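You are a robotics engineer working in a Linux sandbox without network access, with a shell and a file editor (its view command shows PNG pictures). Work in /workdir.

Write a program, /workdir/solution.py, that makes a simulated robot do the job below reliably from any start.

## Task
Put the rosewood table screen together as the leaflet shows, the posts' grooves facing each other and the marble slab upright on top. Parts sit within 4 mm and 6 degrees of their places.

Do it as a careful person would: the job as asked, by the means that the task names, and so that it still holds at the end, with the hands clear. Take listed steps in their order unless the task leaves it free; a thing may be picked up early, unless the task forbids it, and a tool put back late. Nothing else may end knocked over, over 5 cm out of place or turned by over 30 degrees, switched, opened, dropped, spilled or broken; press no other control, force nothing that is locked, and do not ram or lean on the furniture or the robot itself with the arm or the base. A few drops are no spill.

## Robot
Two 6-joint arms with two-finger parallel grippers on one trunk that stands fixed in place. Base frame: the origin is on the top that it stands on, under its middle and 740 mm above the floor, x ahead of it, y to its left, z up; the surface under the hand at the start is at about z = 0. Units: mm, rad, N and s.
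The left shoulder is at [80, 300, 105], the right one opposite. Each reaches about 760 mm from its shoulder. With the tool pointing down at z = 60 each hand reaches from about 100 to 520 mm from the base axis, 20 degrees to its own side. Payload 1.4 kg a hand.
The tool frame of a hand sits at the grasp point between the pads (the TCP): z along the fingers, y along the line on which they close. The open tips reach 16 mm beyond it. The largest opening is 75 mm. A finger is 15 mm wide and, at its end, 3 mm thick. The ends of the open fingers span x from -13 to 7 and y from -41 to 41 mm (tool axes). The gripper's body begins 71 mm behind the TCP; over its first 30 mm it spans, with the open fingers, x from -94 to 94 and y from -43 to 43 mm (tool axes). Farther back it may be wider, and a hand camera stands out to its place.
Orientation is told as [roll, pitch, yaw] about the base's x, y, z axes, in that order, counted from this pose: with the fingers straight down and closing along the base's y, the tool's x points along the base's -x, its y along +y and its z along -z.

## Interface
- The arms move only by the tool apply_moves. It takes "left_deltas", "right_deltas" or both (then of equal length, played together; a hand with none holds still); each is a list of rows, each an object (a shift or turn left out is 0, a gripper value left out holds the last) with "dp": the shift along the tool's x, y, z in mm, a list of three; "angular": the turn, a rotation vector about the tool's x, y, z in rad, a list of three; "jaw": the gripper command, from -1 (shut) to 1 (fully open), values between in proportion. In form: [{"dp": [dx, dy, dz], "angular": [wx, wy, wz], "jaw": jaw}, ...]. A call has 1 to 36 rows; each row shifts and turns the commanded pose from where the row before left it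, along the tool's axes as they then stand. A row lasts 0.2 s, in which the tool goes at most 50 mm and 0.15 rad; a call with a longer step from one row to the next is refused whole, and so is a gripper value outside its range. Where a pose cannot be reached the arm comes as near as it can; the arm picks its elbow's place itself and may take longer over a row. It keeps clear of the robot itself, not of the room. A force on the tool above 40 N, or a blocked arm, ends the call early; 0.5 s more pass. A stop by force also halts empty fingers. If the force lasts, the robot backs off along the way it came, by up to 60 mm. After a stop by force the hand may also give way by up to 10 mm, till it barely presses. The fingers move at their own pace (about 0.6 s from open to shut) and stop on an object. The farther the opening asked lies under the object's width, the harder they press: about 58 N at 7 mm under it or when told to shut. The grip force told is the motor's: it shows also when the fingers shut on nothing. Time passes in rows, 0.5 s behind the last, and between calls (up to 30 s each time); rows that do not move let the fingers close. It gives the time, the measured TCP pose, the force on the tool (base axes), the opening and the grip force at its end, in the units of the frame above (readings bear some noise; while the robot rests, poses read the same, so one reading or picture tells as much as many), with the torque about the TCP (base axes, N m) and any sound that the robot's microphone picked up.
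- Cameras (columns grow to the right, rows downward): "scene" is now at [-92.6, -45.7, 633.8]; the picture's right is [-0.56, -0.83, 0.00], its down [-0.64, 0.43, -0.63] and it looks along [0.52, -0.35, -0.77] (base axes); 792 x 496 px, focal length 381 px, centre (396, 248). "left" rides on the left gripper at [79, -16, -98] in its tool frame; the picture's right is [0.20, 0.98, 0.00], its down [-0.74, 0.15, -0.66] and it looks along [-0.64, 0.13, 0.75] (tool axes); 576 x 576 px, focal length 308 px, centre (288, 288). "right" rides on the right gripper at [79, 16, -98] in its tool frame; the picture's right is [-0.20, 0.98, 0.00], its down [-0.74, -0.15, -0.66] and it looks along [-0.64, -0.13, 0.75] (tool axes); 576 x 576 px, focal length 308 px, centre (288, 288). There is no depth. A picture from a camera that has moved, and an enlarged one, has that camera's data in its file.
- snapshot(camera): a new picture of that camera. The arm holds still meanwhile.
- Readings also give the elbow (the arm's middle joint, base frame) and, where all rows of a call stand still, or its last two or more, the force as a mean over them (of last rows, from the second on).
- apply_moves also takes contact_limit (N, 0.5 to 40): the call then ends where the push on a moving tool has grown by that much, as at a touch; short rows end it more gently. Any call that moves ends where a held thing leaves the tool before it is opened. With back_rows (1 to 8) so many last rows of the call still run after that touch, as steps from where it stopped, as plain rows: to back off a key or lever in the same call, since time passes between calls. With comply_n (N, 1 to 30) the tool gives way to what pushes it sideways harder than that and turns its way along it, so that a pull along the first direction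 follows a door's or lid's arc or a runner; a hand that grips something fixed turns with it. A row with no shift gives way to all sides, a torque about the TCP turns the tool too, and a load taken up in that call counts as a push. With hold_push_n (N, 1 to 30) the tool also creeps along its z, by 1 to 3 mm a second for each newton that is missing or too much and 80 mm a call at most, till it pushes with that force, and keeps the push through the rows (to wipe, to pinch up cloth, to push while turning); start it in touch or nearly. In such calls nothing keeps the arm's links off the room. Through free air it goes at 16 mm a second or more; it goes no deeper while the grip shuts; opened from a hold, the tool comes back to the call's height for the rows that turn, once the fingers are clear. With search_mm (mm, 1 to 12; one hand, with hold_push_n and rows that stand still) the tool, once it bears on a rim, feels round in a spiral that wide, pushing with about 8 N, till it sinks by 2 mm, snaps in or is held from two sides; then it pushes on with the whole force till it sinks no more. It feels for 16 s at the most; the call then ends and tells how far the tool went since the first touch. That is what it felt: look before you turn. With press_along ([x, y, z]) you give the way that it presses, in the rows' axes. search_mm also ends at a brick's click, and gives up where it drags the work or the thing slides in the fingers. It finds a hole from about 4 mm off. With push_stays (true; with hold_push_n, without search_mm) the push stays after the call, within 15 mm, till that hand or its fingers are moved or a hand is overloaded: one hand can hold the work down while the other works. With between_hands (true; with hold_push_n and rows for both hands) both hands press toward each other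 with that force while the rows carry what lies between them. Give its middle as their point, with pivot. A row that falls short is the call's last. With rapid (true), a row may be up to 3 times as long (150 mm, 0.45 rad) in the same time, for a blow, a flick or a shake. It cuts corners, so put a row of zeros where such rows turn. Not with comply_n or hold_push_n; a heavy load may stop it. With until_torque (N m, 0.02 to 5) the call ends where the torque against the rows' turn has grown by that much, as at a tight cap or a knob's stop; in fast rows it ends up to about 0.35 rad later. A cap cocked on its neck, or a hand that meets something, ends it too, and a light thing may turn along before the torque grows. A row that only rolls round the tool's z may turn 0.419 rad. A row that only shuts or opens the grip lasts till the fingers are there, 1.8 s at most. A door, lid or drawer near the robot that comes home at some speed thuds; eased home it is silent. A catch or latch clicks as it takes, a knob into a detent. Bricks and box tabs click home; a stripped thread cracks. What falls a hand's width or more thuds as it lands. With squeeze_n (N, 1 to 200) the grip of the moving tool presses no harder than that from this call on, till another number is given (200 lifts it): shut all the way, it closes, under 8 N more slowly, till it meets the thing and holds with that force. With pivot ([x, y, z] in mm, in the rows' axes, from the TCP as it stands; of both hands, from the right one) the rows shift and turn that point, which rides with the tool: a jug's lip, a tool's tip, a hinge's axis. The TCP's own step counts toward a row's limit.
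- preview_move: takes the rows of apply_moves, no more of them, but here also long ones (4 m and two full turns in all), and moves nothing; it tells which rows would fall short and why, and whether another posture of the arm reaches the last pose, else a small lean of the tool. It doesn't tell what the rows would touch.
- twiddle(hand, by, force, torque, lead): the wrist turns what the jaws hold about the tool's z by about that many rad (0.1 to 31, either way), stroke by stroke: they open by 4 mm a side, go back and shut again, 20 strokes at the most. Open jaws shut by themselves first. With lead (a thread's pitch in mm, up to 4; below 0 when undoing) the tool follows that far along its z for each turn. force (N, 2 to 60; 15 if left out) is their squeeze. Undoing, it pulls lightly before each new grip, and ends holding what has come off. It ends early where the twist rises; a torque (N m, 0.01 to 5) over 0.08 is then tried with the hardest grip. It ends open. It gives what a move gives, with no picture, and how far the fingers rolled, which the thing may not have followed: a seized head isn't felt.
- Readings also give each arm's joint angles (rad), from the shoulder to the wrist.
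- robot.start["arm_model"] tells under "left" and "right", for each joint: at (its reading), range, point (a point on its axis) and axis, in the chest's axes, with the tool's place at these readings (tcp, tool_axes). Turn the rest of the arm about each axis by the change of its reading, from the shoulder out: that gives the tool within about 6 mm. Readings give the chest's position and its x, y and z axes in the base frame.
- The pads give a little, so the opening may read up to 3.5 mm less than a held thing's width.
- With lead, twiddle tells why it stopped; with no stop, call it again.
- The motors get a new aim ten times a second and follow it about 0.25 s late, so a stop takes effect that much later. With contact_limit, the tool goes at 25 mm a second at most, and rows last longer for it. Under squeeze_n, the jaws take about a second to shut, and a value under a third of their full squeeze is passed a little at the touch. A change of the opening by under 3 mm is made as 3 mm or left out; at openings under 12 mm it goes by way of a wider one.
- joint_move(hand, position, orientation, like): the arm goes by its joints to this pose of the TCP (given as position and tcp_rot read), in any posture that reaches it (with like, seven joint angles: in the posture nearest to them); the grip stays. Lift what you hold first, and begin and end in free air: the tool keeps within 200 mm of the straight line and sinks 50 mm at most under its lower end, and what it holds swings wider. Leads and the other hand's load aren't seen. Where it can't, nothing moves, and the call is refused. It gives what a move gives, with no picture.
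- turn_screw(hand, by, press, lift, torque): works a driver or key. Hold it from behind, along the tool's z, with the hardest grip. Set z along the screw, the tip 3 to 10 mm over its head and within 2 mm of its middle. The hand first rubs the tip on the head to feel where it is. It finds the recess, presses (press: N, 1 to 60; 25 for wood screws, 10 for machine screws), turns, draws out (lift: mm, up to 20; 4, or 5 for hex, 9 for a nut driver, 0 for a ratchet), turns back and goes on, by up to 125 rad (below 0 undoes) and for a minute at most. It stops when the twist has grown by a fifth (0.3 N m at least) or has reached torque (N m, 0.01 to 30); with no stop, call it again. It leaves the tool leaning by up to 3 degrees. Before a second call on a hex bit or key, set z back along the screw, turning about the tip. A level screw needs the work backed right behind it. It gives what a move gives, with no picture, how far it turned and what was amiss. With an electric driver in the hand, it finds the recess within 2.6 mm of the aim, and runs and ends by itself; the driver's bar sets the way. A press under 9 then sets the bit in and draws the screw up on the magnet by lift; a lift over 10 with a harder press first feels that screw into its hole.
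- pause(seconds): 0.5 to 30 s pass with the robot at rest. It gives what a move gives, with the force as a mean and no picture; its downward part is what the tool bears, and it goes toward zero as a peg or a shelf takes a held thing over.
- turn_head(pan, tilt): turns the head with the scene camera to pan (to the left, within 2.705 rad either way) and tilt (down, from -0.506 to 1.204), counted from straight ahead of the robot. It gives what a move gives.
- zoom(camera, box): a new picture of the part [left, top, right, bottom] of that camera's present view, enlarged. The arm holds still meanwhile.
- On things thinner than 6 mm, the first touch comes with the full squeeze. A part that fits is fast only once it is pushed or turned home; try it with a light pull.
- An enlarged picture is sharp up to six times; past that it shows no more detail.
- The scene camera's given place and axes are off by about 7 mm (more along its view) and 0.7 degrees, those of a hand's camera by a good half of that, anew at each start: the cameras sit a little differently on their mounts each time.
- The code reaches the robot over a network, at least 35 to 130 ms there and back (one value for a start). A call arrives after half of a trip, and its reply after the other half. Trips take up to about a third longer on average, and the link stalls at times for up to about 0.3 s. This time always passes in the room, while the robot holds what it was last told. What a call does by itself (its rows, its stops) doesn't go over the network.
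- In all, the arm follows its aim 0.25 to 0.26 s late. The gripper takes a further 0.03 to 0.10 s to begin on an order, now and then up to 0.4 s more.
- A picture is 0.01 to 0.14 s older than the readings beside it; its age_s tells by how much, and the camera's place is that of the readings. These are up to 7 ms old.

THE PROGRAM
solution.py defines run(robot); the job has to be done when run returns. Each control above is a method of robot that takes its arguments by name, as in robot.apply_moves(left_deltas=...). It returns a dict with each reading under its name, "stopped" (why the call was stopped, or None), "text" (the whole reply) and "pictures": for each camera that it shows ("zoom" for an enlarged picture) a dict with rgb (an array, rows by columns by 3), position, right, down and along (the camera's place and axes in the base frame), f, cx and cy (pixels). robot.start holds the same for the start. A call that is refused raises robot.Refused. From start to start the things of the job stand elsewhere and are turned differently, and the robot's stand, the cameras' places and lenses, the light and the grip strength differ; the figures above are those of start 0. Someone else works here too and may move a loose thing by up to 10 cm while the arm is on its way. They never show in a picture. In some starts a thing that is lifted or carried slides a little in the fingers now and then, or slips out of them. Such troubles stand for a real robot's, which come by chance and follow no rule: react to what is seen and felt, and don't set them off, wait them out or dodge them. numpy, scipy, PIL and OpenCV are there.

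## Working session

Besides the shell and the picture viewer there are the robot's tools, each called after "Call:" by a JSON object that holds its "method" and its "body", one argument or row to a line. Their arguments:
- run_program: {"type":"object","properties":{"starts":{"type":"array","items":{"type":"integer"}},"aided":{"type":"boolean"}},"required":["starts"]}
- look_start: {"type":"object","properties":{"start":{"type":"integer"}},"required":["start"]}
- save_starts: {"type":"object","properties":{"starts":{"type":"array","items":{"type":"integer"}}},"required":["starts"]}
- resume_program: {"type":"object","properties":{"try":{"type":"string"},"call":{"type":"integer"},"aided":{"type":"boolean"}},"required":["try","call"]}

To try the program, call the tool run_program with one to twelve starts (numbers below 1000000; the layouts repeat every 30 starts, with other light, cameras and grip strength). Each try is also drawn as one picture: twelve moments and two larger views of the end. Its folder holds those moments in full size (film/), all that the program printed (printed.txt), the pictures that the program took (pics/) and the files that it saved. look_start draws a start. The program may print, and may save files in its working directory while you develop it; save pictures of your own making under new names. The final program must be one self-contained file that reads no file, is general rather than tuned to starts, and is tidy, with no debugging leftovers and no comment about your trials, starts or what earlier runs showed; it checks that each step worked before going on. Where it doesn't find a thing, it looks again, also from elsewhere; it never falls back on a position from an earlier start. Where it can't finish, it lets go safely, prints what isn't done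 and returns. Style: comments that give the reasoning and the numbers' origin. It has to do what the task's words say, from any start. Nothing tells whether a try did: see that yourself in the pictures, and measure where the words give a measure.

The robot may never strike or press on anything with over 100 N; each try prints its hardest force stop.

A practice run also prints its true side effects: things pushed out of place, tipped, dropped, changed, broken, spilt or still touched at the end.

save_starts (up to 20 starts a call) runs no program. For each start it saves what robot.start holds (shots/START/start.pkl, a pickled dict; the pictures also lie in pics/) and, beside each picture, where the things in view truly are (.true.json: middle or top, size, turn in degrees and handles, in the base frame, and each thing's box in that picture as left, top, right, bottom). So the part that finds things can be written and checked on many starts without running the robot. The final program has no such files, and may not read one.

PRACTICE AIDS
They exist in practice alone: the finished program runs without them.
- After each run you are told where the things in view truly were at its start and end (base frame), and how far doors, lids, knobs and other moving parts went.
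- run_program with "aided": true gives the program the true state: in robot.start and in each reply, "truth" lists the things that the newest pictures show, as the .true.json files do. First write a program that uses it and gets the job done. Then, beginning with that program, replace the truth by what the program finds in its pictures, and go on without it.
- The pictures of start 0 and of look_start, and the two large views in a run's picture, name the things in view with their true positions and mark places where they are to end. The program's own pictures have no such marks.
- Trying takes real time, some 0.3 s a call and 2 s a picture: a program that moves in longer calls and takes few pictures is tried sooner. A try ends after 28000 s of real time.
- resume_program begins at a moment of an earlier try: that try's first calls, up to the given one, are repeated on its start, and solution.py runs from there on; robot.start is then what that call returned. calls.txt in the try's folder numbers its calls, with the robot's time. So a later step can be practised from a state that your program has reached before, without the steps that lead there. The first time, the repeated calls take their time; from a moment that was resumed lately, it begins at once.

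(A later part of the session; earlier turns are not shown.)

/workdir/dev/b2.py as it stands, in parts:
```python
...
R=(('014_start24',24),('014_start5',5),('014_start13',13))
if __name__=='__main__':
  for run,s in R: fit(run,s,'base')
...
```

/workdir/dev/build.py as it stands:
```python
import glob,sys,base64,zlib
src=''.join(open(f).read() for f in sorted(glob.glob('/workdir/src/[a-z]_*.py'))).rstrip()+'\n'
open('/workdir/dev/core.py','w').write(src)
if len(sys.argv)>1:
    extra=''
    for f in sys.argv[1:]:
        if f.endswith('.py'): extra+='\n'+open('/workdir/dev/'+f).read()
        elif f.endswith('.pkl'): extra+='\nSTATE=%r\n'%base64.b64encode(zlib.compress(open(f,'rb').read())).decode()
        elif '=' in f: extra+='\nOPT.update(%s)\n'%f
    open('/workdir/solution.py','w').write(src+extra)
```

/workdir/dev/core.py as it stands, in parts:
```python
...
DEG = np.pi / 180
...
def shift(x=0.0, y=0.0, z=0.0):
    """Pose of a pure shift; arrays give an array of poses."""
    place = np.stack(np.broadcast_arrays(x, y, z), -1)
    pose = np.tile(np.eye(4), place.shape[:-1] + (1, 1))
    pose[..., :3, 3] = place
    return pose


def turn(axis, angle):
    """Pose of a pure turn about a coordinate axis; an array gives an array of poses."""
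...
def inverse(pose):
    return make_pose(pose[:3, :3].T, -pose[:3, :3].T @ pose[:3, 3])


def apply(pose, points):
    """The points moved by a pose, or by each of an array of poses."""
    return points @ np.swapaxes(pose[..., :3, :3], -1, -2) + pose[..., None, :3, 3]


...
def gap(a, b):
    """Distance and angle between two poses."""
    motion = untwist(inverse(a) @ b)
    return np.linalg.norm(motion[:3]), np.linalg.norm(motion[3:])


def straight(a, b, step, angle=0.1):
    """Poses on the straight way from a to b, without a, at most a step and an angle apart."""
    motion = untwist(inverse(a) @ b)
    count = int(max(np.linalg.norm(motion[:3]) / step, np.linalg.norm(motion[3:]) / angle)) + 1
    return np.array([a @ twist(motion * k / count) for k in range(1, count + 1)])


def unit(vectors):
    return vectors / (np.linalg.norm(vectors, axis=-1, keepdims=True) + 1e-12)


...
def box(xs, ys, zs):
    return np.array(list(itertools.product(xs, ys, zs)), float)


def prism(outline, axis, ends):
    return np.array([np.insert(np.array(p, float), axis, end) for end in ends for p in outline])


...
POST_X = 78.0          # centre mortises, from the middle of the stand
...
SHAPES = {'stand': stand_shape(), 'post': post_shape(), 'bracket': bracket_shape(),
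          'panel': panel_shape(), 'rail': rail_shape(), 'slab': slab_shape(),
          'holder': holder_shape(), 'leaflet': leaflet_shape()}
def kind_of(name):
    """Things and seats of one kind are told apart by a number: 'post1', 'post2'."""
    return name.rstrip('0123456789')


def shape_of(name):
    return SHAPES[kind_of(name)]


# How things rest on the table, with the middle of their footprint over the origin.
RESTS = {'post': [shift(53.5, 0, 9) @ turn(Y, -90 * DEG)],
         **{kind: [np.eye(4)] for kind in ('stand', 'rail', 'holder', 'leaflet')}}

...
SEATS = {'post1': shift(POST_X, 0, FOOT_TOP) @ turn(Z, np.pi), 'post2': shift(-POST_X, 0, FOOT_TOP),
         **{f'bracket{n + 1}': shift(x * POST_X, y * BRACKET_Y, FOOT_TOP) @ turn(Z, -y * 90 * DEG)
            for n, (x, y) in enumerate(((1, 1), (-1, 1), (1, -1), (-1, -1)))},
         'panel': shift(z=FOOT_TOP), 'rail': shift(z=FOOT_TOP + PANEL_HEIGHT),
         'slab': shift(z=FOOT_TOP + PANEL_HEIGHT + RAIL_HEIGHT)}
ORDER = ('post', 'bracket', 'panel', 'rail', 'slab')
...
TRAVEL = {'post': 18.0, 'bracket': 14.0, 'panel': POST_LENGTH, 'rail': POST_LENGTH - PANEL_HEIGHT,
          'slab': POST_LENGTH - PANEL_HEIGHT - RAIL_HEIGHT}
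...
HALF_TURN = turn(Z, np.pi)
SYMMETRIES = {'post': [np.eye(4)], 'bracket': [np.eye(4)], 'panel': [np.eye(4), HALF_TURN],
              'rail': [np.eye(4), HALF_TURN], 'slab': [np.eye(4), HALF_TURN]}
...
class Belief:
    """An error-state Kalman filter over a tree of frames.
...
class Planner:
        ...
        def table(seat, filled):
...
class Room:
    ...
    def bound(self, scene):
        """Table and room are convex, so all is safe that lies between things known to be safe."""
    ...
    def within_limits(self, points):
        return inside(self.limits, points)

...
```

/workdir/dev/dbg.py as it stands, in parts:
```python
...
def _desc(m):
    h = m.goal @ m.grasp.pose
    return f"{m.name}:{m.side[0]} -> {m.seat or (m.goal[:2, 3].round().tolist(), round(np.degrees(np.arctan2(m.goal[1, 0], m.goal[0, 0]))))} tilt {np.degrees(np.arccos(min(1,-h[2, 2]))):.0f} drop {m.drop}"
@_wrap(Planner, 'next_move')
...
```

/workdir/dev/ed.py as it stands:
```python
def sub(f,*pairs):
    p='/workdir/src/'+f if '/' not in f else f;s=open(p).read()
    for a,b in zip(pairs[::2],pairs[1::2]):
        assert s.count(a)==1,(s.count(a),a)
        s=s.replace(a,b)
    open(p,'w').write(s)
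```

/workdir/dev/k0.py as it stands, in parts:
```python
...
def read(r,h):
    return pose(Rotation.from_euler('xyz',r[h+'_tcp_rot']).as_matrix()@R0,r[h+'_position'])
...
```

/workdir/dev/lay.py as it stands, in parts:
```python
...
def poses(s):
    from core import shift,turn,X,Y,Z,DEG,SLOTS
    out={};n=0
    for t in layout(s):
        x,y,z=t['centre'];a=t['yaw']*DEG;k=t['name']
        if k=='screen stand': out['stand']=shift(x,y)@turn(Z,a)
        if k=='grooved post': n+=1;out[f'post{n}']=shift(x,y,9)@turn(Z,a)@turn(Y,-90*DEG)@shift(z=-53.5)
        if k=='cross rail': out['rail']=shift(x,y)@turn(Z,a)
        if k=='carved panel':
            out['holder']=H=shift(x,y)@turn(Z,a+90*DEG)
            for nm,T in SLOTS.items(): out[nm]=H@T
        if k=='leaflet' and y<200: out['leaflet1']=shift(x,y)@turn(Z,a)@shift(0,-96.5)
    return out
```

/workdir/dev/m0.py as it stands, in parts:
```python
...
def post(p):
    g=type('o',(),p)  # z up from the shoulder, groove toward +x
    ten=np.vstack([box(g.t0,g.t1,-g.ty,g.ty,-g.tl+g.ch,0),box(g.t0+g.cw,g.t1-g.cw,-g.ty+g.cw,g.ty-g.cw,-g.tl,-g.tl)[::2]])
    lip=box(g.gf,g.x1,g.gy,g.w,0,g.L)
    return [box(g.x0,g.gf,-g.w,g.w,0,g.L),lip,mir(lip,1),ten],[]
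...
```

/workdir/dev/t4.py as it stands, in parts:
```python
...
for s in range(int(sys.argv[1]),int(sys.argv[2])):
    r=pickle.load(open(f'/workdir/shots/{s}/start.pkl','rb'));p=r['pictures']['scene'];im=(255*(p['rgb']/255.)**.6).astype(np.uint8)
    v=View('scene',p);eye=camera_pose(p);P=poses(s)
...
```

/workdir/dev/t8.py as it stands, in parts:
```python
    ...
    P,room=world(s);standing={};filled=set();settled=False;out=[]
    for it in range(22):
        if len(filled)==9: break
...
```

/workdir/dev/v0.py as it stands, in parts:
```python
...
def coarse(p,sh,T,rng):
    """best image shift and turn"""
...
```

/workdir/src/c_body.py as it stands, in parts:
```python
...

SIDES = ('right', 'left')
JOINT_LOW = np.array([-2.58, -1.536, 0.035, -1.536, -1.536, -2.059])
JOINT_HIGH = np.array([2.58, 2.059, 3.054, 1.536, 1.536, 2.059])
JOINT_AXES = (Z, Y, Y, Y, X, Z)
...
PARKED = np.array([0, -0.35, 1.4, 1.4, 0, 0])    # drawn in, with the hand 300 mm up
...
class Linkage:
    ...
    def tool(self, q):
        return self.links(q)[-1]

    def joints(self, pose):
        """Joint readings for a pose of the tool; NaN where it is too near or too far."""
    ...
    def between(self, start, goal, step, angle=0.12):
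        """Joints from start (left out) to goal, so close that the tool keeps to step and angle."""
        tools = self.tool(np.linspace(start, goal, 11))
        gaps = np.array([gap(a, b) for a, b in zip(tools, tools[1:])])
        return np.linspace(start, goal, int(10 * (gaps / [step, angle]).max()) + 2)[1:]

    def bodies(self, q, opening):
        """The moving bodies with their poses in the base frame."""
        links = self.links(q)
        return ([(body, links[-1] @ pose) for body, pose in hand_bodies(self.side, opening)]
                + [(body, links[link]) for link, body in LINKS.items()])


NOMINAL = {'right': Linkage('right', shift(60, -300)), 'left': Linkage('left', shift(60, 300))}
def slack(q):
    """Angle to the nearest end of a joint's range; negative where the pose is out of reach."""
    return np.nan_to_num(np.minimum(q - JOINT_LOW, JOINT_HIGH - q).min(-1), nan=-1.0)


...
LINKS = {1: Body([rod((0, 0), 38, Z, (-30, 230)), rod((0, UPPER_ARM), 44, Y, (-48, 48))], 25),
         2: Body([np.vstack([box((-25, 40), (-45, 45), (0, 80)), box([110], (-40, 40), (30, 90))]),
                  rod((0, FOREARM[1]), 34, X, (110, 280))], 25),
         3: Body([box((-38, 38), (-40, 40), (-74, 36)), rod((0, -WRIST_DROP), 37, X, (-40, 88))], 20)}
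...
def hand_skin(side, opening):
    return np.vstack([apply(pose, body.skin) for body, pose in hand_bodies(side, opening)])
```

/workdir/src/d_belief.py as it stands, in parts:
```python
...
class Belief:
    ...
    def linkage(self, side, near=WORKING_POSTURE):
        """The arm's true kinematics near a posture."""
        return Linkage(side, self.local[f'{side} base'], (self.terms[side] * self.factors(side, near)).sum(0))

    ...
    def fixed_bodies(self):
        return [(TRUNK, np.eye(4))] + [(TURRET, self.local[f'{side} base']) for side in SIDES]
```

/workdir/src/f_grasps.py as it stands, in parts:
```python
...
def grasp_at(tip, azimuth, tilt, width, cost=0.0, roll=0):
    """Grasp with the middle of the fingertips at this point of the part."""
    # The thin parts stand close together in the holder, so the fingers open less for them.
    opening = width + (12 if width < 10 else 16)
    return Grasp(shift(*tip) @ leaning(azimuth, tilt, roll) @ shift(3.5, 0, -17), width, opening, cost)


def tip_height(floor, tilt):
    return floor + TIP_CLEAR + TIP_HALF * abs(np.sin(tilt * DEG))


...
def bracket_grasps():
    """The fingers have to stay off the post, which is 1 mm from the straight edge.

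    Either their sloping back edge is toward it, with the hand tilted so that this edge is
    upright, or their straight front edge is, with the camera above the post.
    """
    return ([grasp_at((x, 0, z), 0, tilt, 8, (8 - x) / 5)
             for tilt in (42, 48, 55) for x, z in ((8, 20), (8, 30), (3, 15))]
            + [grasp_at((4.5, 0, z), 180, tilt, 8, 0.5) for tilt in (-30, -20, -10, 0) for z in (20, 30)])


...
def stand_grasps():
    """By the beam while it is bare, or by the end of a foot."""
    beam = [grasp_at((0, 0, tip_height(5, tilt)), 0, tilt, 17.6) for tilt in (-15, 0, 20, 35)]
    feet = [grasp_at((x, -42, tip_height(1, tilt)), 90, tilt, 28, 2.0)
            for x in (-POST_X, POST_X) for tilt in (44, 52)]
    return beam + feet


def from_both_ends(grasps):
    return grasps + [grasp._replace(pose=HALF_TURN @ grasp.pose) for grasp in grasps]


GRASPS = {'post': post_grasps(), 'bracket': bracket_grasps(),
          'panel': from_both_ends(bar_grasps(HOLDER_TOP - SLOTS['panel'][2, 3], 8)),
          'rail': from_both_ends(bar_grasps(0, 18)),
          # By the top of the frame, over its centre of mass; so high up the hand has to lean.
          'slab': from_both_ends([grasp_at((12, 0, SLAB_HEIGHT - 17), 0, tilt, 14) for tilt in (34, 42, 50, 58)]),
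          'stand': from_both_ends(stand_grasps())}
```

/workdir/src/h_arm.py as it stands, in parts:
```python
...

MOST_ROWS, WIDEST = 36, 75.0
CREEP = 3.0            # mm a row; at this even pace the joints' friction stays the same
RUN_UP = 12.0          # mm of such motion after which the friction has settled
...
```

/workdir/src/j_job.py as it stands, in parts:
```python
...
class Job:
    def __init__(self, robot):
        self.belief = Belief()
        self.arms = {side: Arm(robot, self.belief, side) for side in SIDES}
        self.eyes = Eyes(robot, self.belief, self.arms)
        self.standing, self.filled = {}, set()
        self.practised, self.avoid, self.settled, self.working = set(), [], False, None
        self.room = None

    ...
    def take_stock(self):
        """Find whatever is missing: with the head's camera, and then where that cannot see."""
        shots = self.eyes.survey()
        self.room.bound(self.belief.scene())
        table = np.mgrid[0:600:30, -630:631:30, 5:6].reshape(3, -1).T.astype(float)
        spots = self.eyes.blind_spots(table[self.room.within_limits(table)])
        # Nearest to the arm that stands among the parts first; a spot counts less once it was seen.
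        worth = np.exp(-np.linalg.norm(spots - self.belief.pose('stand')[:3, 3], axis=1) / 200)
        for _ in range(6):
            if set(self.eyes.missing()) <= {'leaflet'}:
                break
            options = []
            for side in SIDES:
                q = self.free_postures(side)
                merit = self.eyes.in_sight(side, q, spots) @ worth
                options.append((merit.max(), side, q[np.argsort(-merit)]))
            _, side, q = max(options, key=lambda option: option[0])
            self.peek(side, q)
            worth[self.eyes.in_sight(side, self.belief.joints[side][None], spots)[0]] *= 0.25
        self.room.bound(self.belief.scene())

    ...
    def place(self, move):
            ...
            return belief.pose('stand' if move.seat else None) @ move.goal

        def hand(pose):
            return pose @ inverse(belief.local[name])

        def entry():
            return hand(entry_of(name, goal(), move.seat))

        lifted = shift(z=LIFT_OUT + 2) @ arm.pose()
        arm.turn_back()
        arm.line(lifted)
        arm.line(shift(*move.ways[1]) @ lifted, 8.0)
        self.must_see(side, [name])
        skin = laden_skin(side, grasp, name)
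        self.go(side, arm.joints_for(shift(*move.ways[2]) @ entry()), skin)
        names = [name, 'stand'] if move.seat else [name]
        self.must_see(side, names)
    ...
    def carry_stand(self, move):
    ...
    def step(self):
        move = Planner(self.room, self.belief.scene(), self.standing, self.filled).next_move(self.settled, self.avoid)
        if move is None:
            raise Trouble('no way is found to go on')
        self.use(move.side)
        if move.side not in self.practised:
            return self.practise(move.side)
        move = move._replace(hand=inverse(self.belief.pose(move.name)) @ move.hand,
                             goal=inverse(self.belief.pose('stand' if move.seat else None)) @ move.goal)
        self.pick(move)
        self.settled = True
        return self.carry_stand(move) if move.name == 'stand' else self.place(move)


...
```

```bash
cd /workdir/dev; cat > ../src/g_plan.py <<'EOF'
# ---------------------------------------------------------------------------------------------
# Where an arm has room
# ---------------------------------------------------------------------------------------------

TIGHT = 2.5            # least clearance of a hand that creeps, guided by a close look
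ROOMY = 18.0           # clearance on the way: a moving arm trails its aim and cuts corners
SLACK_NOW, SLACK_LATER = 0.07, 0.13    # rad to spare in the joints, now and for later steps
WALL = 5000.0


def prisms_of(bodies):
    """Outline from above and height of each solid."""
    solids = [apply(pose, solid) for body, pose in bodies for solid in body.solids]
    return [(cv2.convexHull(solid[:, :2].astype(np.float32))[:, 0], solid[:, 2].max()) for solid in solids]


def bodies_of(scene, without=()):
    return [(shape_of(name), pose) for name, pose in scene.items() if name not in without]


def open_skin(side, grasp):
    return hand_skin(side, grasp.opening)


def laden_skin(side, grasp, name):
    return np.vstack([hand_skin(side, grasp.width), apply(inverse(grasp.pose), shape_of(name).skin)])


class Space:
    """Obstacles as a relief with 1 mm cells.  Nothing here overhangs, so up is always free.

    `terraces` are nested outlines with the height that is to be kept inside them; outside the
    first there is wall.  `arm` is the linkage that is to move among the obstacles.
    """

    def __init__(self, prisms, terraces=(), arm=None):
        self.prisms, self.terraces, self.arm = sorted(prisms, key=lambda prism: prism[1]), terraces, arm
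        outlines = np.vstack([outline for outline, _ in terraces or prisms])
        self.origin = outlines.min(0) - 45
        self.size = (outlines.max(0) + 45 - self.origin).astype(int)
        self.reliefs = {}

    def relief(self, margin):
        if margin not in self.reliefs:
            heights = np.full(self.size[::-1], WALL if self.terraces else -WALL, np.float32)
            for outline, top in self.terraces:
                cv2.fillConvexPoly(heights, (outline - self.origin).astype(np.int32), top + margin)
            for outline, top in self.prisms:
                outline = np.round((outline - self.origin) * 8).astype(np.int32)
                cv2.fillConvexPoly(heights, outline, float(top + margin), shift=3)
                cv2.polylines(heights, [outline], True, float(top + margin), int(2 * margin), shift=3)
            self.reliefs[margin] = heights
        return self.reliefs[margin]

    def clear(self, points, margin, table=True):
        """Whether all points (along the last axis but one) keep the margin, also from the table."""
        x = np.clip(points[..., 0] + (0.5 - self.origin[0]), 0, self.size[0] - 1).astype(int)
        y = np.clip(points[..., 1] + (0.5 - self.origin[1]), 0, self.size[1] - 1).astype(int)
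        heights = self.relief(margin)[y, x]
        return (points[..., 2] > (np.maximum(heights, margin) if table else heights)).all(-1)

    def tightness(self, side, grasp, hand):
        """Cost of how near the hand, shut or open, comes to anything."""
        skin = apply(hand, np.vstack([hand_skin(side, grasp.width), open_skin(side, grasp)]))
        cost = np.inf
        for margin, then in ((TIGHT, 3.0), (4.0, 1.0), (6.5, 0.0)):
            if skin[:, 2].min() < TIGHT or not self.clear(skin, margin, table=False):
                break
            cost = then
        return cost

    def fits(self, q, skin, margin, table=True):
        """Whether the arm, with these points on its tool, is in reach and clear, for each row of q."""
        good = slack(q) > 0.03
        links = self.arm.links(q[good])
        arm = np.concatenate([apply(links[link], LINKS[link].skin[::3]) for link in (2, 3)], 1)
        good[good] = self.clear(apply(links[-1], skin), margin, table) & self.clear(arm, max(margin, ROOMY))
        return good

    def strain(self, hands, rise, least):
        """Cost of reaching each of these tool poses and of rising from it; infinite if impossible."""
        spare = np.minimum(*(slack(self.arm.joints(shift(z=z) @ hands)) for z in (0, rise)))
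        far = np.linalg.norm(hands[..., :2, 3] - self.arm.base[:2, 3], axis=-1)
        # Far out the arm is softer and less exact.  Keeping to one arm saves getting to know the other.
        cost = 20 * np.maximum(0.28 - spare, 0) + np.maximum(far - 420, 0) / 80 + 0.5 * (self.arm.side == 'left')
        return np.where(spare > least, cost, np.inf)

    def reach(self, grasp, poses, rise, least, margin):
        """Cost of holding a part at each of many poses; the check of the clearance is coarse."""
        hands = poses @ grasp.pose
        cost = self.strain(hands, rise, least)
        good = np.isfinite(cost)
        skin = open_skin(self.arm.side, grasp)[::17]
        good[good] = self.fits(self.arm.joints(hands[good]), skin, margin, table=False)
        return np.where(good, cost + grasp.cost, np.inf)

    def way_out(self, hand, skin):
        """The shift along a short straight way from a tight spot into free air, or None."""
        back = -hand[:3, 2] * [1, 1, 0]
        level = [unit(back)] + [[np.cos(a), np.sin(a), 0] for a in np.arange(8) * np.pi / 4]
        ways = [[0, 0, 1]] + [unit(np.add(way, [0, 0, rise])) for rise in (1.5, 0.5, 0) for way in level]
        found = []
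        for way in ways:
            steps = np.arange(1, 45)[:, None] * 4.0 * way
            q = self.arm.joints(shift(*steps.T) @ hand)
            for k in range(1, min([len(steps)] + [end for end, _ in found]), 2):
                if slack(q[k]) < 0.05 or not self.fits(q[k - 1:k + 1], skin, TIGHT - 0.5).all():
                    break
                if self.fits(q[k:k + 1], skin, ROOMY + 2)[0]:
                    found.append((k - 8, steps[k]))    # a later way has to be 30 mm shorter to win
                    break
        return found[-1][1] if found else None

    def route(self, start, goal, skin, margin):
        """Joint angles of the corners of a free way, or None."""
        ends = [start, goal]
        raised = [self.arm.joints(shift(z=z) @ self.arm.tool(q)) for q in ends for z in (40, 90, 150)]
        reared = [q + share * (np.r_[q[0], PARKED[1:4], q[4:]] - q) for q in ends for share in (0.35, 0.7, 1)]
        nodes = ends + [q for q in raised + reared + [np.r_[q[0], PARKED[1:]] for q in ends] if slack(q) > 0.05]

        @functools.cache
        def free(i, j):
            way = self.arm.between(nodes[i], nodes[j], 12)
            return all(self.fits(way[k::4], skin, margin).all() for k in (2, 0, 1, 3))

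        def length(path):
            return sum(np.linalg.norm((nodes[a] - nodes[b]) * [1, 1, 1, 0.6, 0.5, 0.3]) + 0.1
                       for a, b in zip(path, path[1:]))

        paths = [(0, *via, 1) for count in range(3) for via in itertools.permutations(range(2, len(nodes)), count)]
        for path in sorted(paths, key=length):
            if all(free(a, b) for a, b in zip(path, path[1:])):
                return [nodes[k] for k in path[1:]]
        return None


def grown(points, margin):
    """Outline from above of the points, with a margin round it."""
    ring = margin * np.array([[np.cos(a), np.sin(a)] for a in np.arange(16) * np.pi / 8])
    return cv2.convexHull((points[:, None, :2] + ring).reshape(-1, 2).astype(np.float32))[:, 0]


def inside(outline, points):
    normals = (np.roll(outline, -1, 0) - outline)[:, ::-1] * [-1, 1]
    return (points[..., :2] @ normals.T >= (outline * normals).sum(1)).all(-1)


class Room:
    """What is not part of the job: the robot's fixed parts, the resting arm, other kits and walls."""

    def __init__(self, belief, parked, first_reach):
        self.belief, self.parked, self.first_reach = belief, parked, first_reach
        self.known = np.zeros((0, 3))
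        self.limits = self.top = self.terraces = None

    def widen(self, scene):
        """Table and room are convex, so all is safe that lies between things known to be safe."""
        for name, pose in scene.items():
            corners = box((-210, 210), [0], [0]) if kind_of(name) == 'leaflet' else shape_of(name).corners
            self.known = np.vstack([self.known, apply(pose, corners)])
        # The robot stands on the table, too.  The things lie well inside the table's rim.
        feet = np.clip(self.known, [30, -300, 0], [30, 300, 0])
        points = np.vstack([self.known, feet])
        self.top = grown(points, 45)
        self.limits = grown(np.vstack([grown(points, 170), grown(self.first_reach, 30)]), 0)
        # Beyond this kit's place stands another: small blocks nearby, a column farther off.
        self.terraces = [(self.limits, 150.0), (grown(points, 170), 40.0), (self.top, -WALL)]

    def spots(self, step):
        """A grid of poses on the table, within good reach of an arm."""
        places = np.mgrid[100:560:step, -640:640:step].reshape(2, -1).T
        away = np.min([np.linalg.norm(places - arm.base[:2, 3], axis=1) for arm in NOMINAL.values()], 0)
        places = places[inside(self.top, places) & (away < 440)]
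        return (shift(*places.T)[:, None] @ turn(Z, np.arange(0, 360, 15) * DEG)).reshape(-1, 4, 4)

    def space(self, side, bodies):
        """The space for this arm, or for a thing on the table (side None)."""
        resting = [piece for other in SIDES if side not in (None, other)
                   for piece in self.belief.linkage(other).bodies(self.parked[other], WIDEST)]
        return Space(prisms_of(bodies + resting + self.belief.fixed_bodies()), self.terraces,
                     side and self.belief.linkage(side))


# ---------------------------------------------------------------------------------------------
# Planning.  Costs are on one scale, on which an extra pick and place is ten.
# ---------------------------------------------------------------------------------------------

HOVER = 8.0            # height over the mouth of a seat at which a part is lined up
LIFT_OUT = 22.0        # takes any part out of its slot or mortise, which are 14 to 18 deep
EXTRA_MOVE = 10.0
OUT_OF_REACH = 35.0    # a seat for which the stand will have to be dragged, with its parts in it

# One pick and place.  `hand` is the tool's pose at the pick and `goal` the part's at the end, both
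# in the base frame; the part is let go `drop` above the goal, which lies in `seat`, if in any.
# `ways` lead into free air: from the pick, from the lifted part, from the entry and from the goal.
Move = namedtuple('Move', 'name side grasp hand goal seat drop ways', defaults=[None])
NO_MOVE = (np.inf, None)


def entry_of(name, goal, seat):
    """Where a part waits before it goes down; a bracket also keeps off its post."""
    kind = kind_of(name)
    travel = TRAVEL[kind] if seat else 0.0
    return shift(z=travel + HOVER) @ goal @ shift(x=-4.0 * (kind == 'bracket' and bool(seat)))


def frame_of(seats):
    """The stand with parts in these seats, in its own frame."""
    return Space(prisms_of(bodies_of({'stand': np.eye(4), **{seat: SEATS[seat] for seat in seats}})))


def cheapest(options):
    """Tuples that begin with a cost: the finite ones, cheapest first."""
    return sorted((option for option in options if np.isfinite(option[0])), key=lambda option: option[0])


class Planner:
    """Finds the next move for one state of the work.

    `scene` has the poses of all things; `standing` tells which part stands in which seat, and
    `filled` which of these seats are done (a post may stand in its mortise but face wrongly).
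    A way to hold a thing is a `key`, (side, number of the grasp); `failed` lists (name, key).
    """

    def __init__(self, room, scene, standing, filled, failed):
        self.room, self.scene, self.standing, self.filled, self.failed = room, scene, standing, filled, failed
        self.assembly = frozenset(['stand', *standing.values()])
        self.space, self.picks = functools.cache(self.space), functools.cache(self.picks)
        self.to_fill = sorted((seat for seat in SEATS if seat not in filled), key=lambda seat: seat not in standing)
        # The leaflet's order is kept, but the seats of one kind may be filled in any order.
        self.next_seats = [seat for seat in self.to_fill if kind_of(seat) == kind_of(self.to_fill[0])]
        if self.to_fill[0] in standing:
            del self.next_seats[1:]

    def moved_to(self, stand):
        """The planner for the same state with the stand elsewhere."""
        change = stand @ inverse(self.scene['stand'])
        scene = {name: change @ pose if name in self.assembly else pose for name, pose in self.scene.items()}
        return Planner(self.room, scene, self.standing, self.filled, self.failed)

    def space(self, side, without=frozenset()):
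        return self.room.space(side, bodies_of(self.scene, without))

    def parts_for(self, seat):
        if seat in self.standing:
            return [self.standing[seat]]
        return [name for name in self.scene if kind_of(name) == kind_of(seat) and name not in self.assembly]

    def gone_by(self, seat):
        """The things that will have left their present places by this seat's turn."""
        return frozenset(name for name in self.scene if kind_of(name) in ORDER[:ORDER.index(kind_of(seat))])

    def picks(self, name, gone=frozenset()):
        """{key: (cost, tool pose)} for taking a thing from where it is."""
        found = {}
        # The panel stands so near the slab that the hand has to lean away from the slab.
        leans = np.array((0, 5, -5, 7, -7, 9, -9) if name == 'panel' else (0,))
        raised = shift(z=15 * np.abs(leans) * DEG)    # the lower finger keeps its height
        for side, (number, grasp) in itertools.product(SIDES, enumerate(GRASPS[kind_of(name)])):
            space, key = self.space(side, gone | {name}), (side, number)
            at = shift(*(grasp.pose @ shift(z=10))[:3, 3])
            hands = self.scene[name] @ raised @ at @ turn(X, leans * DEG) @ inverse(at) @ grasp.pose
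            costs = space.strain(hands, LIFT_OUT + 12, SLACK_NOW) + np.abs(leans) / 2
            for cost, hand in cheapest(zip(costs + 4 * self.failed.count((name, key)), hands)):
                if cost < found.get(key, NO_MOVE)[0]:
                    cost += space.tightness(side, grasp, hand)
                    if cost < found.get(key, NO_MOVE)[0]:
                        found[key] = cost, hand
        return found

    def rest_of(self, name):
        """How a thing can be set down on the table for a new grip; None if it cannot."""
        kind, pose = kind_of(name), self.scene[name]
        if kind not in RESTS or name in self.standing.values():
            return None
        # A post stays on the side it lies on: the fingers cannot get under it to roll it.
        return shift(*-(pose @ [*shape_of(name).centre, 1])[:2]) @ pose if kind == 'post' else RESTS[kind][0]

    def table_keys(self, name):
        """The ways to hold a thing that keep the hand off the table when it rests there."""
        rest = self.rest_of(name)
        return [(side, number) for side in SIDES for number, grasp in enumerate(GRASPS[kind_of(name)])
                if rest is not None and apply(rest @ grasp.pose, open_skin(side, grasp))[:, 2].min() > TIGHT]

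    def beginnings(self, name, gone):
        """{key: rough cost} of getting a thing into the hand, at once or with a new grip."""
        costs = {key: cost for key, (cost, _) in self.picks(name, gone).items()}
        return {**{key: EXTRA_MOVE + 2 + min(costs.values(), default=np.inf) for key in self.table_keys(name)}, **costs}

    def holds(self, seat, pose, present, stands, keys, least):
        """{key: (cost for each pose of the stand, drop)} for holding a part at a pose on the stand."""
        kind, frame, found = kind_of(seat), frame_of(present), {}
        low = frozenset(name for name in self.scene if kind_of(name) in ('post', 'rail') and len(stands) > 1)
        for side, number in keys:
            grasp, space = GRASPS[kind][number], self.space(side, self.assembly | self.gone_by(seat) | low)
            # Between the posts the hand cannot always follow a panel or rail right down.
            for drop in range(0, 37 if kind in ('panel', 'rail') else 1, 4):
                end = shift(z=drop) @ pose
                tight = frame.tightness(side, grasp, end @ grasp.pose)
                if np.isfinite(tight):
                    cost = space.reach(grasp, stands @ end, TRAVEL[kind] + HOVER + 14 - drop, least, 100 * least)
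                    found[side, number] = cost + tight + drop / 6, drop
                    break
        return found

    def endings(self, seat, present, stands, keys, least):
        """Options (cost for each pose of the stand, key, pose on the stand, drop) for a seat."""
        kind = kind_of(seat)
        poses = [(SEATS[seat] @ symmetry, 0.0) for symmetry in SYMMETRIES[kind]]
        if kind == 'post' and seat not in self.standing:
            # A hand that has raised a post is on its groove's side, where the other post may be.
            # The tenon is square, so the post can be set in facing away and turned afterwards.
            tops = [(side, n) for side in SIDES for n, grasp in enumerate(GRASPS[kind]) if grasp.pose[2, 3] > 105]
            right = self.holds(seat, SEATS[seat], present, stands, tops, least)
            for wrong in SEATS[seat] @ turn(Z, np.array([90, -90, 180]) * DEG):
                twists = [cost + right[key][0] for key, (cost, _) in
                          self.holds(seat, wrong, present, stands, right, least).items()]
                if twists:
                    poses.append((wrong, EXTRA_MOVE + np.min(twists, 0)))
        return [(cost + extra, key, pose, drop) for pose, extra in poses
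                for key, (cost, drop) in self.holds(seat, pose, present, stands, keys, least).items()]

    def passable(self, move):
        """The move with its ways in and out at both ends; None if one of them is blocked."""
        name, side, grasp = move[:3]
        before, during = self.space(side), self.space(side, frozenset([name]))
        after = self.room.space(side, bodies_of({**self.scene, name: move.goal}))
        laden = laden_skin(side, grasp, name)
        ends = ((before, move.hand, open_skin(side, grasp)),
                (during, shift(z=LIFT_OUT) @ move.hand, laden),
                (during, entry_of(name, move.goal, move.seat) @ grasp.pose, laden),
                (after, shift(z=move.drop) @ move.goal @ grasp.pose, open_skin(side, grasp)))
        ways = []
        for space, hand, skin in ends:
            ways.append(space.way_out(hand, skin))
            if ways[-1] is None:
                return None
        lifted, entry = (during.arm.joints(shift(*way) @ end[1]) for way, end in zip(ways[1:3], ends[1:3]))
        return move._replace(ways=ways) if during.route(lifted, entry, laden[::5], 12.0) else None

    def first_passable(self, name, options, seat=None):
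        """(cost, move) for the cheapest of the options (cost, key, goal, drop) that can be done."""
        for cost, key, goal, drop in cheapest(options)[:10]:
            grasp, hand = GRASPS[kind_of(name)][key[1]], self.picks(name)[key][1]
            if move := self.passable(Move(name, key[0], grasp, hand, goal, seat, drop)):
                return cost, move
        return NO_MOVE

    def is_free(self, name, poses, margin, without=frozenset()):
        """Whether the table is free for a thing at each of these poses."""
        skin = apply(poses, shape_of(name).skin[::5])
        return (self.space(None, without | {name}).clear(skin, margin, table=False)
                & inside(self.room.top, skin[:, ::5]).all(1))

    def at_table(self, name, key, poses):
        space = self.space(key[0], frozenset([name]))
        return space.reach(GRASPS[kind_of(name)][key[1]], poses, LIFT_OUT + 12, SLACK_LATER, 14.0)

    def lay(self, name, poses, then):
        """(cost, move) that sets a thing down at one of the poses; `then` is what follows on each."""
        poses, then, options = poses[np.isfinite(then)], then[np.isfinite(then)], []
        keys = set(self.table_keys(name))
        for cost, key in cheapest((cost, key) for key, (cost, _) in self.picks(name).items() if key in keys)[:16]:
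            costs = cost + self.at_table(name, key, poses) + then
            options += [(costs[k], key, poses[k], 0) for k in np.argsort(costs)[:8:4]]
        return self.first_passable(name, options)

    def relay(self, name, worth, future):
        """(cost, move) that sets a thing down where it can be taken with a better grip.

        `worth` tells for each key what the rest costs; `future` is the planner for that time.
        """
        wanted = cheapest((worth.get(key, np.inf), key) for key in self.table_keys(name))[:12]
        if not wanted:
            return NO_MOVE
        poses = self.room.spots(30) @ self.rest_of(name)
        poses = poses[self.is_free(name, poses, 25.0) & future.is_free(name, poses, 25.0)]
        then = np.min([cost + future.at_table(name, key, poses) for cost, key in wanted], 0)
        far = np.linalg.norm(poses[:, :3, 3] - self.scene[name][:3, 3], axis=1)
        return self.lay(name, poses, EXTRA_MOVE + then + far / 150)

    def options_for(self, seat, present):
        """Options (cost, key, goal, drop) for a seat with the stand where it is, and the best for each key."""
        stand, names = self.scene['stand'], self.parts_for(seat)
        keys = {key for name in names for key in [*self.picks(name), *self.table_keys(name)]}
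        options = cheapest((cost[0], key, stand @ pose, drop) for cost, key, pose, drop in
                           self.endings(seat, present, stand[None], sorted(keys), SLACK_NOW))
        return options, {key: cost for cost, key, _, _ in reversed(options)}

    def part_move(self):
        """The best move that brings a next part toward its seat with the stand where it is, or None."""
        direct, indirect = [], []
        for seat in self.next_seats:
            options, worth = self.options_for(seat, [other for other in self.standing if other != seat])
            for name in self.parts_for(seat):
                picks = self.picks(name)
                mine = [(picks[key][0] + cost, key, *more) for cost, key, *more in options if key in picks]
                direct.append((min([option[0] for option in mine], default=np.inf), name, mine, seat))
                indirect.append((EXTRA_MOVE + min(worth.values(), default=np.inf), name, worth))
        best = NO_MOVE
        for least, name, options, seat in cheapest(direct):
            if least < best[0]:
                best = min(best, self.first_passable(name, options, seat), key=lambda found: found[0])
        for least, name, worth in cheapest(indirect):
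            if least < best[0] - 5 and (found := self.relay(name, worth, self))[0] < best[0]:
                return found[1]
        return best[1]

    def outlook(self, stands, least):
        """Cost of the rest of the job for each pose of the stand."""
        total, can_go_on, present = 0, False, list(self.filled)
        for seat in self.to_fill:
            starts = [self.beginnings(name, self.gone_by(seat)) for name in self.parts_for(seat)]
            options = self.endings(seat, present, stands, sorted({key for start in starts for key in start}), least)
            # Any of the loose parts may be the one that is left for this seat.
            cost = np.mean([np.min([np.full(len(stands), OUT_OF_REACH)] + [start[key] + cost for cost, key, _, _ in options
                                                                          if key in start], 0) for start in starts], 0)
            total, present = total + cost, present + [seat]
            can_go_on |= (cost < OUT_OF_REACH) & (seat in self.next_seats)
        return np.where(can_go_on, total, np.inf)

    def better_places(self, go_on_here):
        """Poses for the stand that are worth the move, their costs, and the things that lie there."""
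        here, stands = self.scene['stand'], self.room.spots(20)
        low = frozenset(name for name in self.scene if kind_of(name) in ('post', 'rail')) - self.assembly
        stands = stands[self.is_free('stand', stands, 14.0, self.assembly | low)]
        skin = apply(stands, SHAPES['stand'].skin[::5])
        blocks = {name: ~Space(prisms_of([(shape_of(name), self.scene[name])])).clear(skin, 14.0, table=False) for name in low}
        offsets = inverse(here) @ stands
        effort = np.linalg.norm(offsets[:, :2, 3], axis=1) / 100 + np.abs(np.arctan2(offsets[:, 1, 0], offsets[:, 0, 0]))
        costs = self.outlook(stands, SLACK_LATER) + EXTRA_MOVE * (1 + sum(blocks.values()))
        costs += effort * (4.0 if self.standing else 0.2)
        worthwhile = costs < (self.outlook(here[None], SLACK_NOW + 0.02)[0] if go_on_here else np.inf)
        order = np.argsort(costs)[:worthwhile.sum()]
        return stands[order], costs[order], [[name for name in low if blocks[name][k]] for k in order]

    def lift_stand(self, goal):
        """The first move that carries the bare stand to the goal, or None."""
        goals = goal @ np.array([np.eye(4), HALF_TURN])
        worth = {key: self.at_table('stand', key, goals).min() for key in self.table_keys('stand')}
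        return self.lay('stand', goals, np.zeros(2))[1] or self.relay('stand', worth, self)[1]

    def drag_stand(self, goal):
        """The first of at most three moves that drag the stand with its parts to the goal, or None."""
        start, frame = self.scene['stand'], Space(prisms_of(bodies_of({seat: SEATS[seat] for seat in self.standing})))
        way = np.concatenate([start[None], straight(start, goal, 10, 0.05)])
        if not self.is_free('stand', way[2:], 4.0, self.assembly).all():
            return None
        legs = [(self.space(side, self.assembly).reach(grasp, way, 20.0, SLACK_NOW + 0.03, 8.0)
                 + frame.tightness(side, grasp, grasp.pose), side, grasp) for side in SIDES for grasp in DRAG_GRASPS]
        at, first = 0, None
        for _ in range(3):
            ends = [at + np.isinf(np.append(costs[at:], np.inf)).argmax() - 1 for costs, _, _ in legs]
            best = max(range(len(legs)), key=lambda k: (ends[k], -legs[k][0][at:ends[k] + 1].max(initial=0)))
            if ends[best] <= at:
                return None
            at, (_, side, grasp) = ends[best], legs[best]
            first = first or Move('stand', side, grasp, start @ grasp.pose, way[at], None, 0)
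            if at == len(way) - 1:
                ways = [state.space(first.side).way_out(state.scene['stand'] @ first.grasp.pose, open_skin(*first[1:3]))
                        for state in (self, self.moved_to(first.goal))]
                return None if any(way is None for way in ways) else first._replace(ways=[ways[0], None, None, ways[1]])
        return None

    def next_move(self, may_move_stand):
        """The best move now, or None.  Once it bears a part the stand is moved only if it has to be."""
        move = self.part_move()
        if move and (self.standing or not may_move_stand):
            return move
        tried = []
        for goal, _, in_the_way in zip(*self.better_places(bool(move))):
            if len(tried) > 25:
                break
            if any(far < 25 and angle < 0.2 for far, angle in (gap(goal, other) for other in tried)):
                continue
            tried.append(goal)
            future = self.moved_to(goal)
            if in_the_way:
                seat = next(seat for seat in self.to_fill if kind_of(seat) == kind_of(in_the_way[0]))
                first = self.relay(in_the_way[0], future.options_for(seat, list(self.filled))[1], future)[1]
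            else:
                first = self.drag_stand(goal) if self.standing else self.lift_stand(goal)
            if first and (in_the_way or future.part_move()):
                return first
        return move


EOF
python - <<'EOF'
from ed import sub
sub('h_arm.py',"MOST_ROWS, WIDEST = 36, 75.0\n","MOST_ROWS = 36\n")
sub('c_body.py',"SIDES = ('right', 'left')\n","SIDES = ('right', 'left')\nWIDEST = 75.0\n")
sub('b_parts.py',"""RESTS = {'post': [shift(53.5, 0, 9) @ turn(Y, -90 * DEG)],
""","""RESTS = {'post': [shift(53.5, 0, 9) @ turn(Y, -90 * DEG)], 'bracket': [shift(z=14)],
""")
sub('f_grasps.py',"""    \"\"\"By the beam while it is bare, or by the end of a foot.\"\"\"
    beam = [grasp_at((0, 0, tip_height(5, tilt)), 0, tilt, 17.6) for tilt in (-15, 0, 20, 35)]
    feet = [grasp_at((x, -42, tip_height(1, tilt)), 90, tilt, 28, 2.0)
            for x in (-POST_X, POST_X) for tilt in (44, 52)]
    return beam + feet
""","""    \"\"\"By the middle of the beam, which is over its centre of mass.\"\"\"
    return [grasp_at((0, 0, tip_height(5, tilt)), 0, tilt, 17.6, abs(tilt) / 30) for tilt in (-15, 0, 20, 35)]
""",
"""          'stand': from_both_ends(stand_grasps())}
""","""          'stand': from_both_ends(stand_grasps())}
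# With a post in it the stand is dragged by the end of a foot, or by the beam while there is room.
DRAG_GRASPS = GRASPS['stand'] + from_both_ends([grasp_at((x, -42, tip_height(1, tilt)), 90, tilt, 28, 2.0)
                                                for x in (-POST_X, POST_X) for tilt in (44, 52)])
""",
"""    upright, or their straight front edge is, with the camera above the post.
""","""    upright, or their straight front edge is, with the camera above the post.  Where the holder
    allows neither, an upright hand takes the bracket out and stands it on the table.
""",
"""for tilt in (-30, -20, -10, 0) for z in (20, 30)])""","""for tilt in (-30, -20, -10, 0) for z in (20, 30)]
            + [grasp_at((7, 0, z), 0, tilt, 8) for tilt in (0, 12, 24, 34) for z in (20, 32)])""")
sub('j_job.py',"self.room.bound(self.belief.scene())\n        table","self.room.widen(self.belief.scene())\n        table",
"        self.room.bound(self.belief.scene())\n","        self.room.widen(self.belief.scene())\n","self.room.within_limits(table)","inside(self.room.limits, table)",
"self.standing, self.filled).next_move(self.settled, self.avoid)","self.standing, self.filled, self.failed).next_move(self.stand_moves < 4)",
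"self.practised, self.avoid, self.settled, self.working = set(), [], False, None","self.practised, self.failed, self.stand_moves, self.working = set(), [], 0, None",
"""        self.settled = True
        return self.carry_stand(move) if move.name == 'stand' else self.place(move)""","""        self.stand_moves += move.name == 'stand'
        return self.carry_stand(move) if move.name == 'stand' and self.standing else self.place(move)""",
"shift(z=LIFT_OUT + 2) @ arm.pose()","shift(z=LIFT_OUT) @ arm.pose()")
EOF
cat > t5.py <<'EOF'
import time,sys
from core import *
import k0,pickle;from lay import *
def world(s,seed=0):
    r=pickle.load(open(f'/workdir/shots/{s}/start.pkl','rb'));P=poses(s)
    if 'post2' not in P: P['post2']=shift(280,-430,0)@turn(Z,1.5)@RESTS['post'][0]
    if 'leaflet1' not in P:
        c=P['stand'][:2,3];P['leaflet1']=shift({19:385,7:500,16:480,12:450,22:440}.get(s,470),c[1])@turn(Z,-np.pi/2)
    q={h:NOMINAL[h].joints(k0.read(r,h)) for h in SIDES};parked={h:np.r_[q[h][0],PARKED[1:]] for h in SIDES}
    reach=np.vstack([apply(T,b.corners) for h in SIDES for qq in (q[h],parked[h]) for b,T in NOMINAL[h].bodies(qq,75)])
    room=Room(Belief(),parked,reach);room.widen(P)
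    return P,room
def desc(m):
    g=m.grasp.pose;h=m.goal@g;return f"{m.name}:{m.side[0]}"+(f">({m.goal[0,3]:.0f},{m.goal[1,3]:.0f},{np.degrees(np.arctan2(m.goal[1,0],m.goal[0,0])):.0f})" if not m.seat else '')+f"t{np.degrees(np.arccos(min(1,-h[2,2]))):.0f}"+(f"d{m.drop}" if m.drop else '')
def play(s,stop=99):
    P,room=world(s);standing={};filled=set();out=[];t=time.time();n=0
    for it in range(26):
        if len(filled)==9: break
        pl=Planner(room,P,standing,filled,[])
        if it==stop: return pl
        m=pl.next_move(n<4)
        if m is None: out.append(f'STUCK{it}');break
        out.append(desc(m))
        if m.name=='stand': P=pl.moved_to(m.goal).scene;n+=1
        else:
            P={**P,m.name:m.goal}
            if m.seat:
                standing[m.seat]=m.name;L=inverse(P['stand'])@m.goal
                if min(gap(L,SEATS[m.seat]@y)[1] for y in SYMMETRIES[kind_of(m.name)])<.1: filled.add(m.seat)
    print(s,'%.0fs'%(time.time()-t),len(out),' '.join(out).replace('bracket','b').replace('post','p').replace('stand','S'),flush=True)
    return pl
if __name__=='__main__':
  for s in map(int,sys.argv[1:]): play(s)
EOF
export OMP_NUM_THREADS=1 OPENBLAS_NUM_THREADS=1; python build.py; (python t5.py 24 20 19 0 1 > /tmp/o1 &  python t5.py 13 8 22 2 3 > /tmp/o2; wait); cat /tmp/o1 /tmp/o2
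```

```text
Shell command timed out.
Tool interaction exceeded 880.0 seconds.
```

```bash

```

```text
(no output)
```

```bash
cat /tmp/o1 /tmp/o2; pgrep -a python; free -m
```

```text
24 31s 26 S:r>(280,-160,180)t0 p2:rt63 p2:rt48 p1:r>(151,-376,-137)t18 p1:rt63 p1:rt48 b2:rt55 b3:rt55 b4:lt55 b1:r>(190,-40,135)t48 b1:r>(190,-40,135)t48 b1:r>(190,-40,135)t48 b1:r>(190,-40,135)t48 b1:r>(190,-40,135)t48 b1:r>(190,-40,135)t48 b1:r>(190,-40,135)t48 b1:r>(190,-40,135)t48 b1:r>(190,-40,135)t48 b1:r>(190,-40,135)t48 b1:r>(190,-40,135)t48 b1:r>(190,-40,135)t48 b1:r>(190,-40,135)t48 b1:r>(190,-40,135)t48 b1:r>(190,-40,135)t48 b1:r>(190,-40,135)t48 b1:r>(190,-40,135)t48
20 19s 14 S:r>(320,-220,-15)t0 p2:rt63 p2:rt48 p1:r>(173,-348,76)t18 p1:rt63 p1:rt36 b1:rt55 b2:rt55 b3:lt55 b4:l>(220,50,-15)t42 b4:rt0 panel:rt22d8 rail:rt30 slab:rt58
13 45s 26 S:r>(300,-240,-135)t0 S:r>(300,-240,-135)t0 S:r>(300,-240,-135)t0 S:r>(300,-240,-135)t0 p1:r>(202,-348,77)t27 p1:rt55 p2:rt63 p2:rt48 b3:rt20 b1:rt10 b2:r>(100,-100,180)t10 b2:rt0 b4:l>(130,80,-15)t24 b4:r>(130,80,-15)t0 b4:r>(130,80,-15)t0 b4:r>(130,80,-15)t0 b4:r>(130,80,-15)t0 b4:r>(130,80,-15)t0 b4:r>(130,80,-15)t0 b4:r>(130,80,-15)t0 b4:r>(130,80,-15)t0 b4:r>(130,80,-15)t0 b4:r>(130,80,-15)t0 b4:r>(130,80,-15)t0 b4:r>(130,80,-15)t0 b4:r>(130,80,-15)t0
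               total        used        free      shared  buff/cache   available
Mem:            3984         308        3751          13          95        3675
Swap:              0           0           0
```

```bash
cd /workdir/dev; python - <<'EOF'
from ed import sub
sub('g_plan.py',
"""        self.space, self.picks = functools.cache(self.space), functools.cache(self.picks)
""","""        self.low = frozenset(name for name in scene if kind_of(name) in ('post', 'rail')) - self.assembly
        self.spaces, self.known_picks = {}, {}
""",
"""    def moved_to(self, stand):
        \"\"\"The planner for the same state with the stand elsewhere.\"\"\"
        change = stand @ inverse(self.scene['stand'])
        scene = {name: change @ pose if name in self.assembly else pose for name, pose in self.scene.items()}
        return Planner(self.room, scene, self.standing, self.filled, self.failed)

    def space(self, side, without=frozenset()):
        return self.room.space(side, bodies_of(self.scene, without))
""","""    def moved(self, name, goal):
        \"\"\"The planner for the same state with one thing elsewhere.\"\"\"
        change, family = goal @ inverse(self.scene[name]), self.assembly if name == 'stand' else [name]
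        scene = {other: change @ pose if other in family else pose for other, pose in self.scene.items()}
        return Planner(self.room, scene, self.standing, self.filled, self.failed)

    def space(self, side, without=frozenset()):
        if (side, without) not in self.spaces:
            self.spaces[side, without] = self.room.space(side, bodies_of(self.scene, without))
        return self.spaces[side, without]
""",
"""        found = {}
        # The panel stands""","""        if (name, gone) in self.known_picks:
            return self.known_picks[name, gone]
        found = self.known_picks[name, gone] = {}
        # The panel stands""",
"""        low = frozenset(name for name in self.scene if kind_of(name) in ('post', 'rail') and len(stands) > 1)
""","",
"self.assembly | self.gone_by(seat) | low)","self.assembly | self.gone_by(seat) | self.low)",
"""        for cost, key, goal, drop in cheapest(options)[:10]:
            grasp, hand = GRASPS[kind_of(name)][key[1]], self.picks(name)[key][1]
            if move := self.passable(Move(name, key[0], grasp, hand, goal, seat, drop)):
                return cost, move
""","""        for cost, key, goal, drop in cheapest(options)[:10]:
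            grasp, hand = GRASPS[kind_of(name)][key[1]], self.picks(name)[key][1]
            move = self.passable(Move(name, key[0], grasp, hand, goal, seat, drop))
            if move and helps(move):
                return cost, move
""",
"def first_passable(self, name, options, seat=None):","def first_passable(self, name, options, seat, helps=bool):",
"def lay(self, name, poses, then):","def lay(self, name, poses, then, helps=bool):",
"return self.first_passable(name, options)","return self.first_passable(name, options, None, helps)",
"def relay(self, name, worth, future):","def relay(self, name, worth, future, helps=bool):",
"EXTRA_MOVE + then + far / 150)","EXTRA_MOVE + then + far / 150, helps)",
"""    def part_move(self):
        \"\"\"The best move that brings a next part toward its seat with the stand where it is, or None.\"\"\"
        direct, indirect = [], []
        for seat in self.next_seats:
            options, worth = self.options_for(seat, [other for other in self.standing if other != seat])
            for name in self.parts_for(seat):
                picks = self.picks(name)
                mine = [(picks[key][0] + cost, key, *more) for cost, key, *more in options if key in picks]
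                direct.append((min([option[0] for option in mine], default=np.inf), name, mine, seat))
                indirect.append((EXTRA_MOVE + min(worth.values(), default=np.inf), name, worth))
        best = NO_MOVE
        for least, name, options, seat in cheapest(direct):
            if least < best[0]:
                best = min(best, self.first_passable(name, options, seat), key=lambda found: found[0])
        for least, name, worth in cheapest(indirect):
            if least < best[0] - 5 and (found := self.relay(name, worth, self))[0] < best[0]:
                return found[1]
        return best[1]
""","""    def set_in(self, name, seat, options):
        \"\"\"(cost, move) that takes a part straight to a seat by one of these options.\"\"\"
        picks = self.picks(name)
        return self.first_passable(name, [(picks[key][0] + cost, key, *more)
                                          for cost, key, *more in options if key in picks], seat)

    def part_move(self):
        \"\"\"The best move that brings a next part toward its seat with the stand where it is, or None.\"\"\"
        tasks = []
        for seat in self.next_seats:
            options, worth = self.options_for(seat, [other for other in self.standing if other != seat])
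            tasks += [(options[0][0], name, seat, options, worth) for name in self.parts_for(seat) if options]
        best = NO_MOVE
        for least, name, seat, options, _ in cheapest(tasks):
            if least < best[0]:
                best = min(best, self.set_in(name, seat, options), key=lambda found: found[0])
        for least, name, seat, options, worth in cheapest(tasks):
            if least + 1.5 * EXTRA_MOVE < best[0]:
                cost, move = self.relay(name, worth, self,
                                        lambda move: self.moved(name, move.goal).set_in(name, seat, options)[1])
                if cost + 0.5 * EXTRA_MOVE < best[0]:
                    return move
        return best[1]
""",
"""        low = frozenset(name for name in self.scene if kind_of(name) in ('post', 'rail')) - self.assembly
        stands = stands[self.is_free('stand', stands, 14.0, self.assembly | low)]""","""        stands = stands[self.is_free('stand', stands, 14.0, self.assembly | self.low)]""",
"table=False) for name in low}","table=False)\n                  for name in self.low}","[[name for name in low if","[[name for name in blocks if",
"""        return self.lay('stand', goals, np.zeros(2))[1] or self.relay('stand', worth, self)[1]""",
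"""        return self.lay('stand', goals, np.zeros(2))[1] or self.relay(
            'stand', worth, self, lambda move: self.moved('stand', move.goal).lay('stand', goals, np.zeros(2))[1])[1]""",
"self.moved_to(first.goal)","self.moved('stand', first.goal)","self.moved_to(goal)","self.moved('stand', goal)")
sub('/workdir/dev/t5.py',"pl.moved_to(m.goal)","pl.moved('stand',m.goal)","range(26)","range(22)")
EOF
cat > env.sh <<'EOF'
export OMP_NUM_THREADS=1 OPENBLAS_NUM_THREADS=1; ulimit -v 1900000; cd /workdir/dev
par(){ s=$1; shift; printf '%s\n' "$@" | xargs -P2 -n1 timeout 250 python $s 2>&1; }
EOF
. ./env.sh; python build.py; timeout 500 bash -c '. ./env.sh; par t5.py 24 13 19 8 22 0'
```

```text
24 27s 14 S:r>(280,-160,180)t0 p2:rt63 p2:rt48 p1:r>(151,-376,-137)t18 p1:rt63 p1:rt48 b2:rt55 b3:rt55 b4:lt55 S:l>(280,-180,-150)t52 b1:lt55 panel:rt22d12 rail:rt22 slab:rt50
19 20s 13 S:r>(260,-420,0)t0 p1:r>(254,-322,-51)t18 p1:rt55 p2:r>(188,-236,-59)t20 p2:rt55 p2:rt48 b1:rt30 b2:rt20 b3:rt10 b4:rt10 panel:rt22d8 rail:rt15 slab:rt58
13 60s 17 S:r>(300,-240,-135)t0 S:r>(300,-240,-135)t0 S:r>(300,-240,-135)t0 S:r>(300,-240,-135)t0 p1:r>(202,-348,77)t27 p1:rt55 p2:rt63 p2:rt48 b3:rt20 b1:rt10 b2:l>(100,-10,-90)t24 b2:rt0 S:r>(340,-240,-135)t44 b4:rt20 panel:rt22d8 rail:rt30 slab:rt58
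8 23s 14 S:r>(300,-220,-15)t0 p1:rt63 p1:rt48 p2:r>(393,-382,64)t0 p2:rt55 p2:rt48 b1:rt55 b2:lt55 b3:rt48 b4:l>(220,50,-15)t42 b4:rt0 panel:rt22d8 rail:rt30 slab:rt58
22 39s 17 S:r>(320,-440,180)t0 S:r>(320,-440,180)t0 S:r>(320,-440,180)t0 S:r>(320,-440,180)t0 p1:rt63 p1:rt48 p2:r>(327,-524,29)t0 p2:rt55 p2:rt36 b1:rt55 b2:rt55 b4:rt10 b3:r>(130,-40,150)t24 b3:rt0 panel:rt22d8 rail:rt30 slab:rt58
0 34s 14 S:r>(320,-300,-30)t0 p1:rt63 p2:r>(349,-514,43)t0 p2:rt55 p2:rt48 b1:rt55 b2:rt48 b3:r>(130,-70,150)t24 b3:rt0 S:r>(300,-360,-30)t44 b4:rt20 panel:rt22d8 rail:rt30 slab:rt58
```

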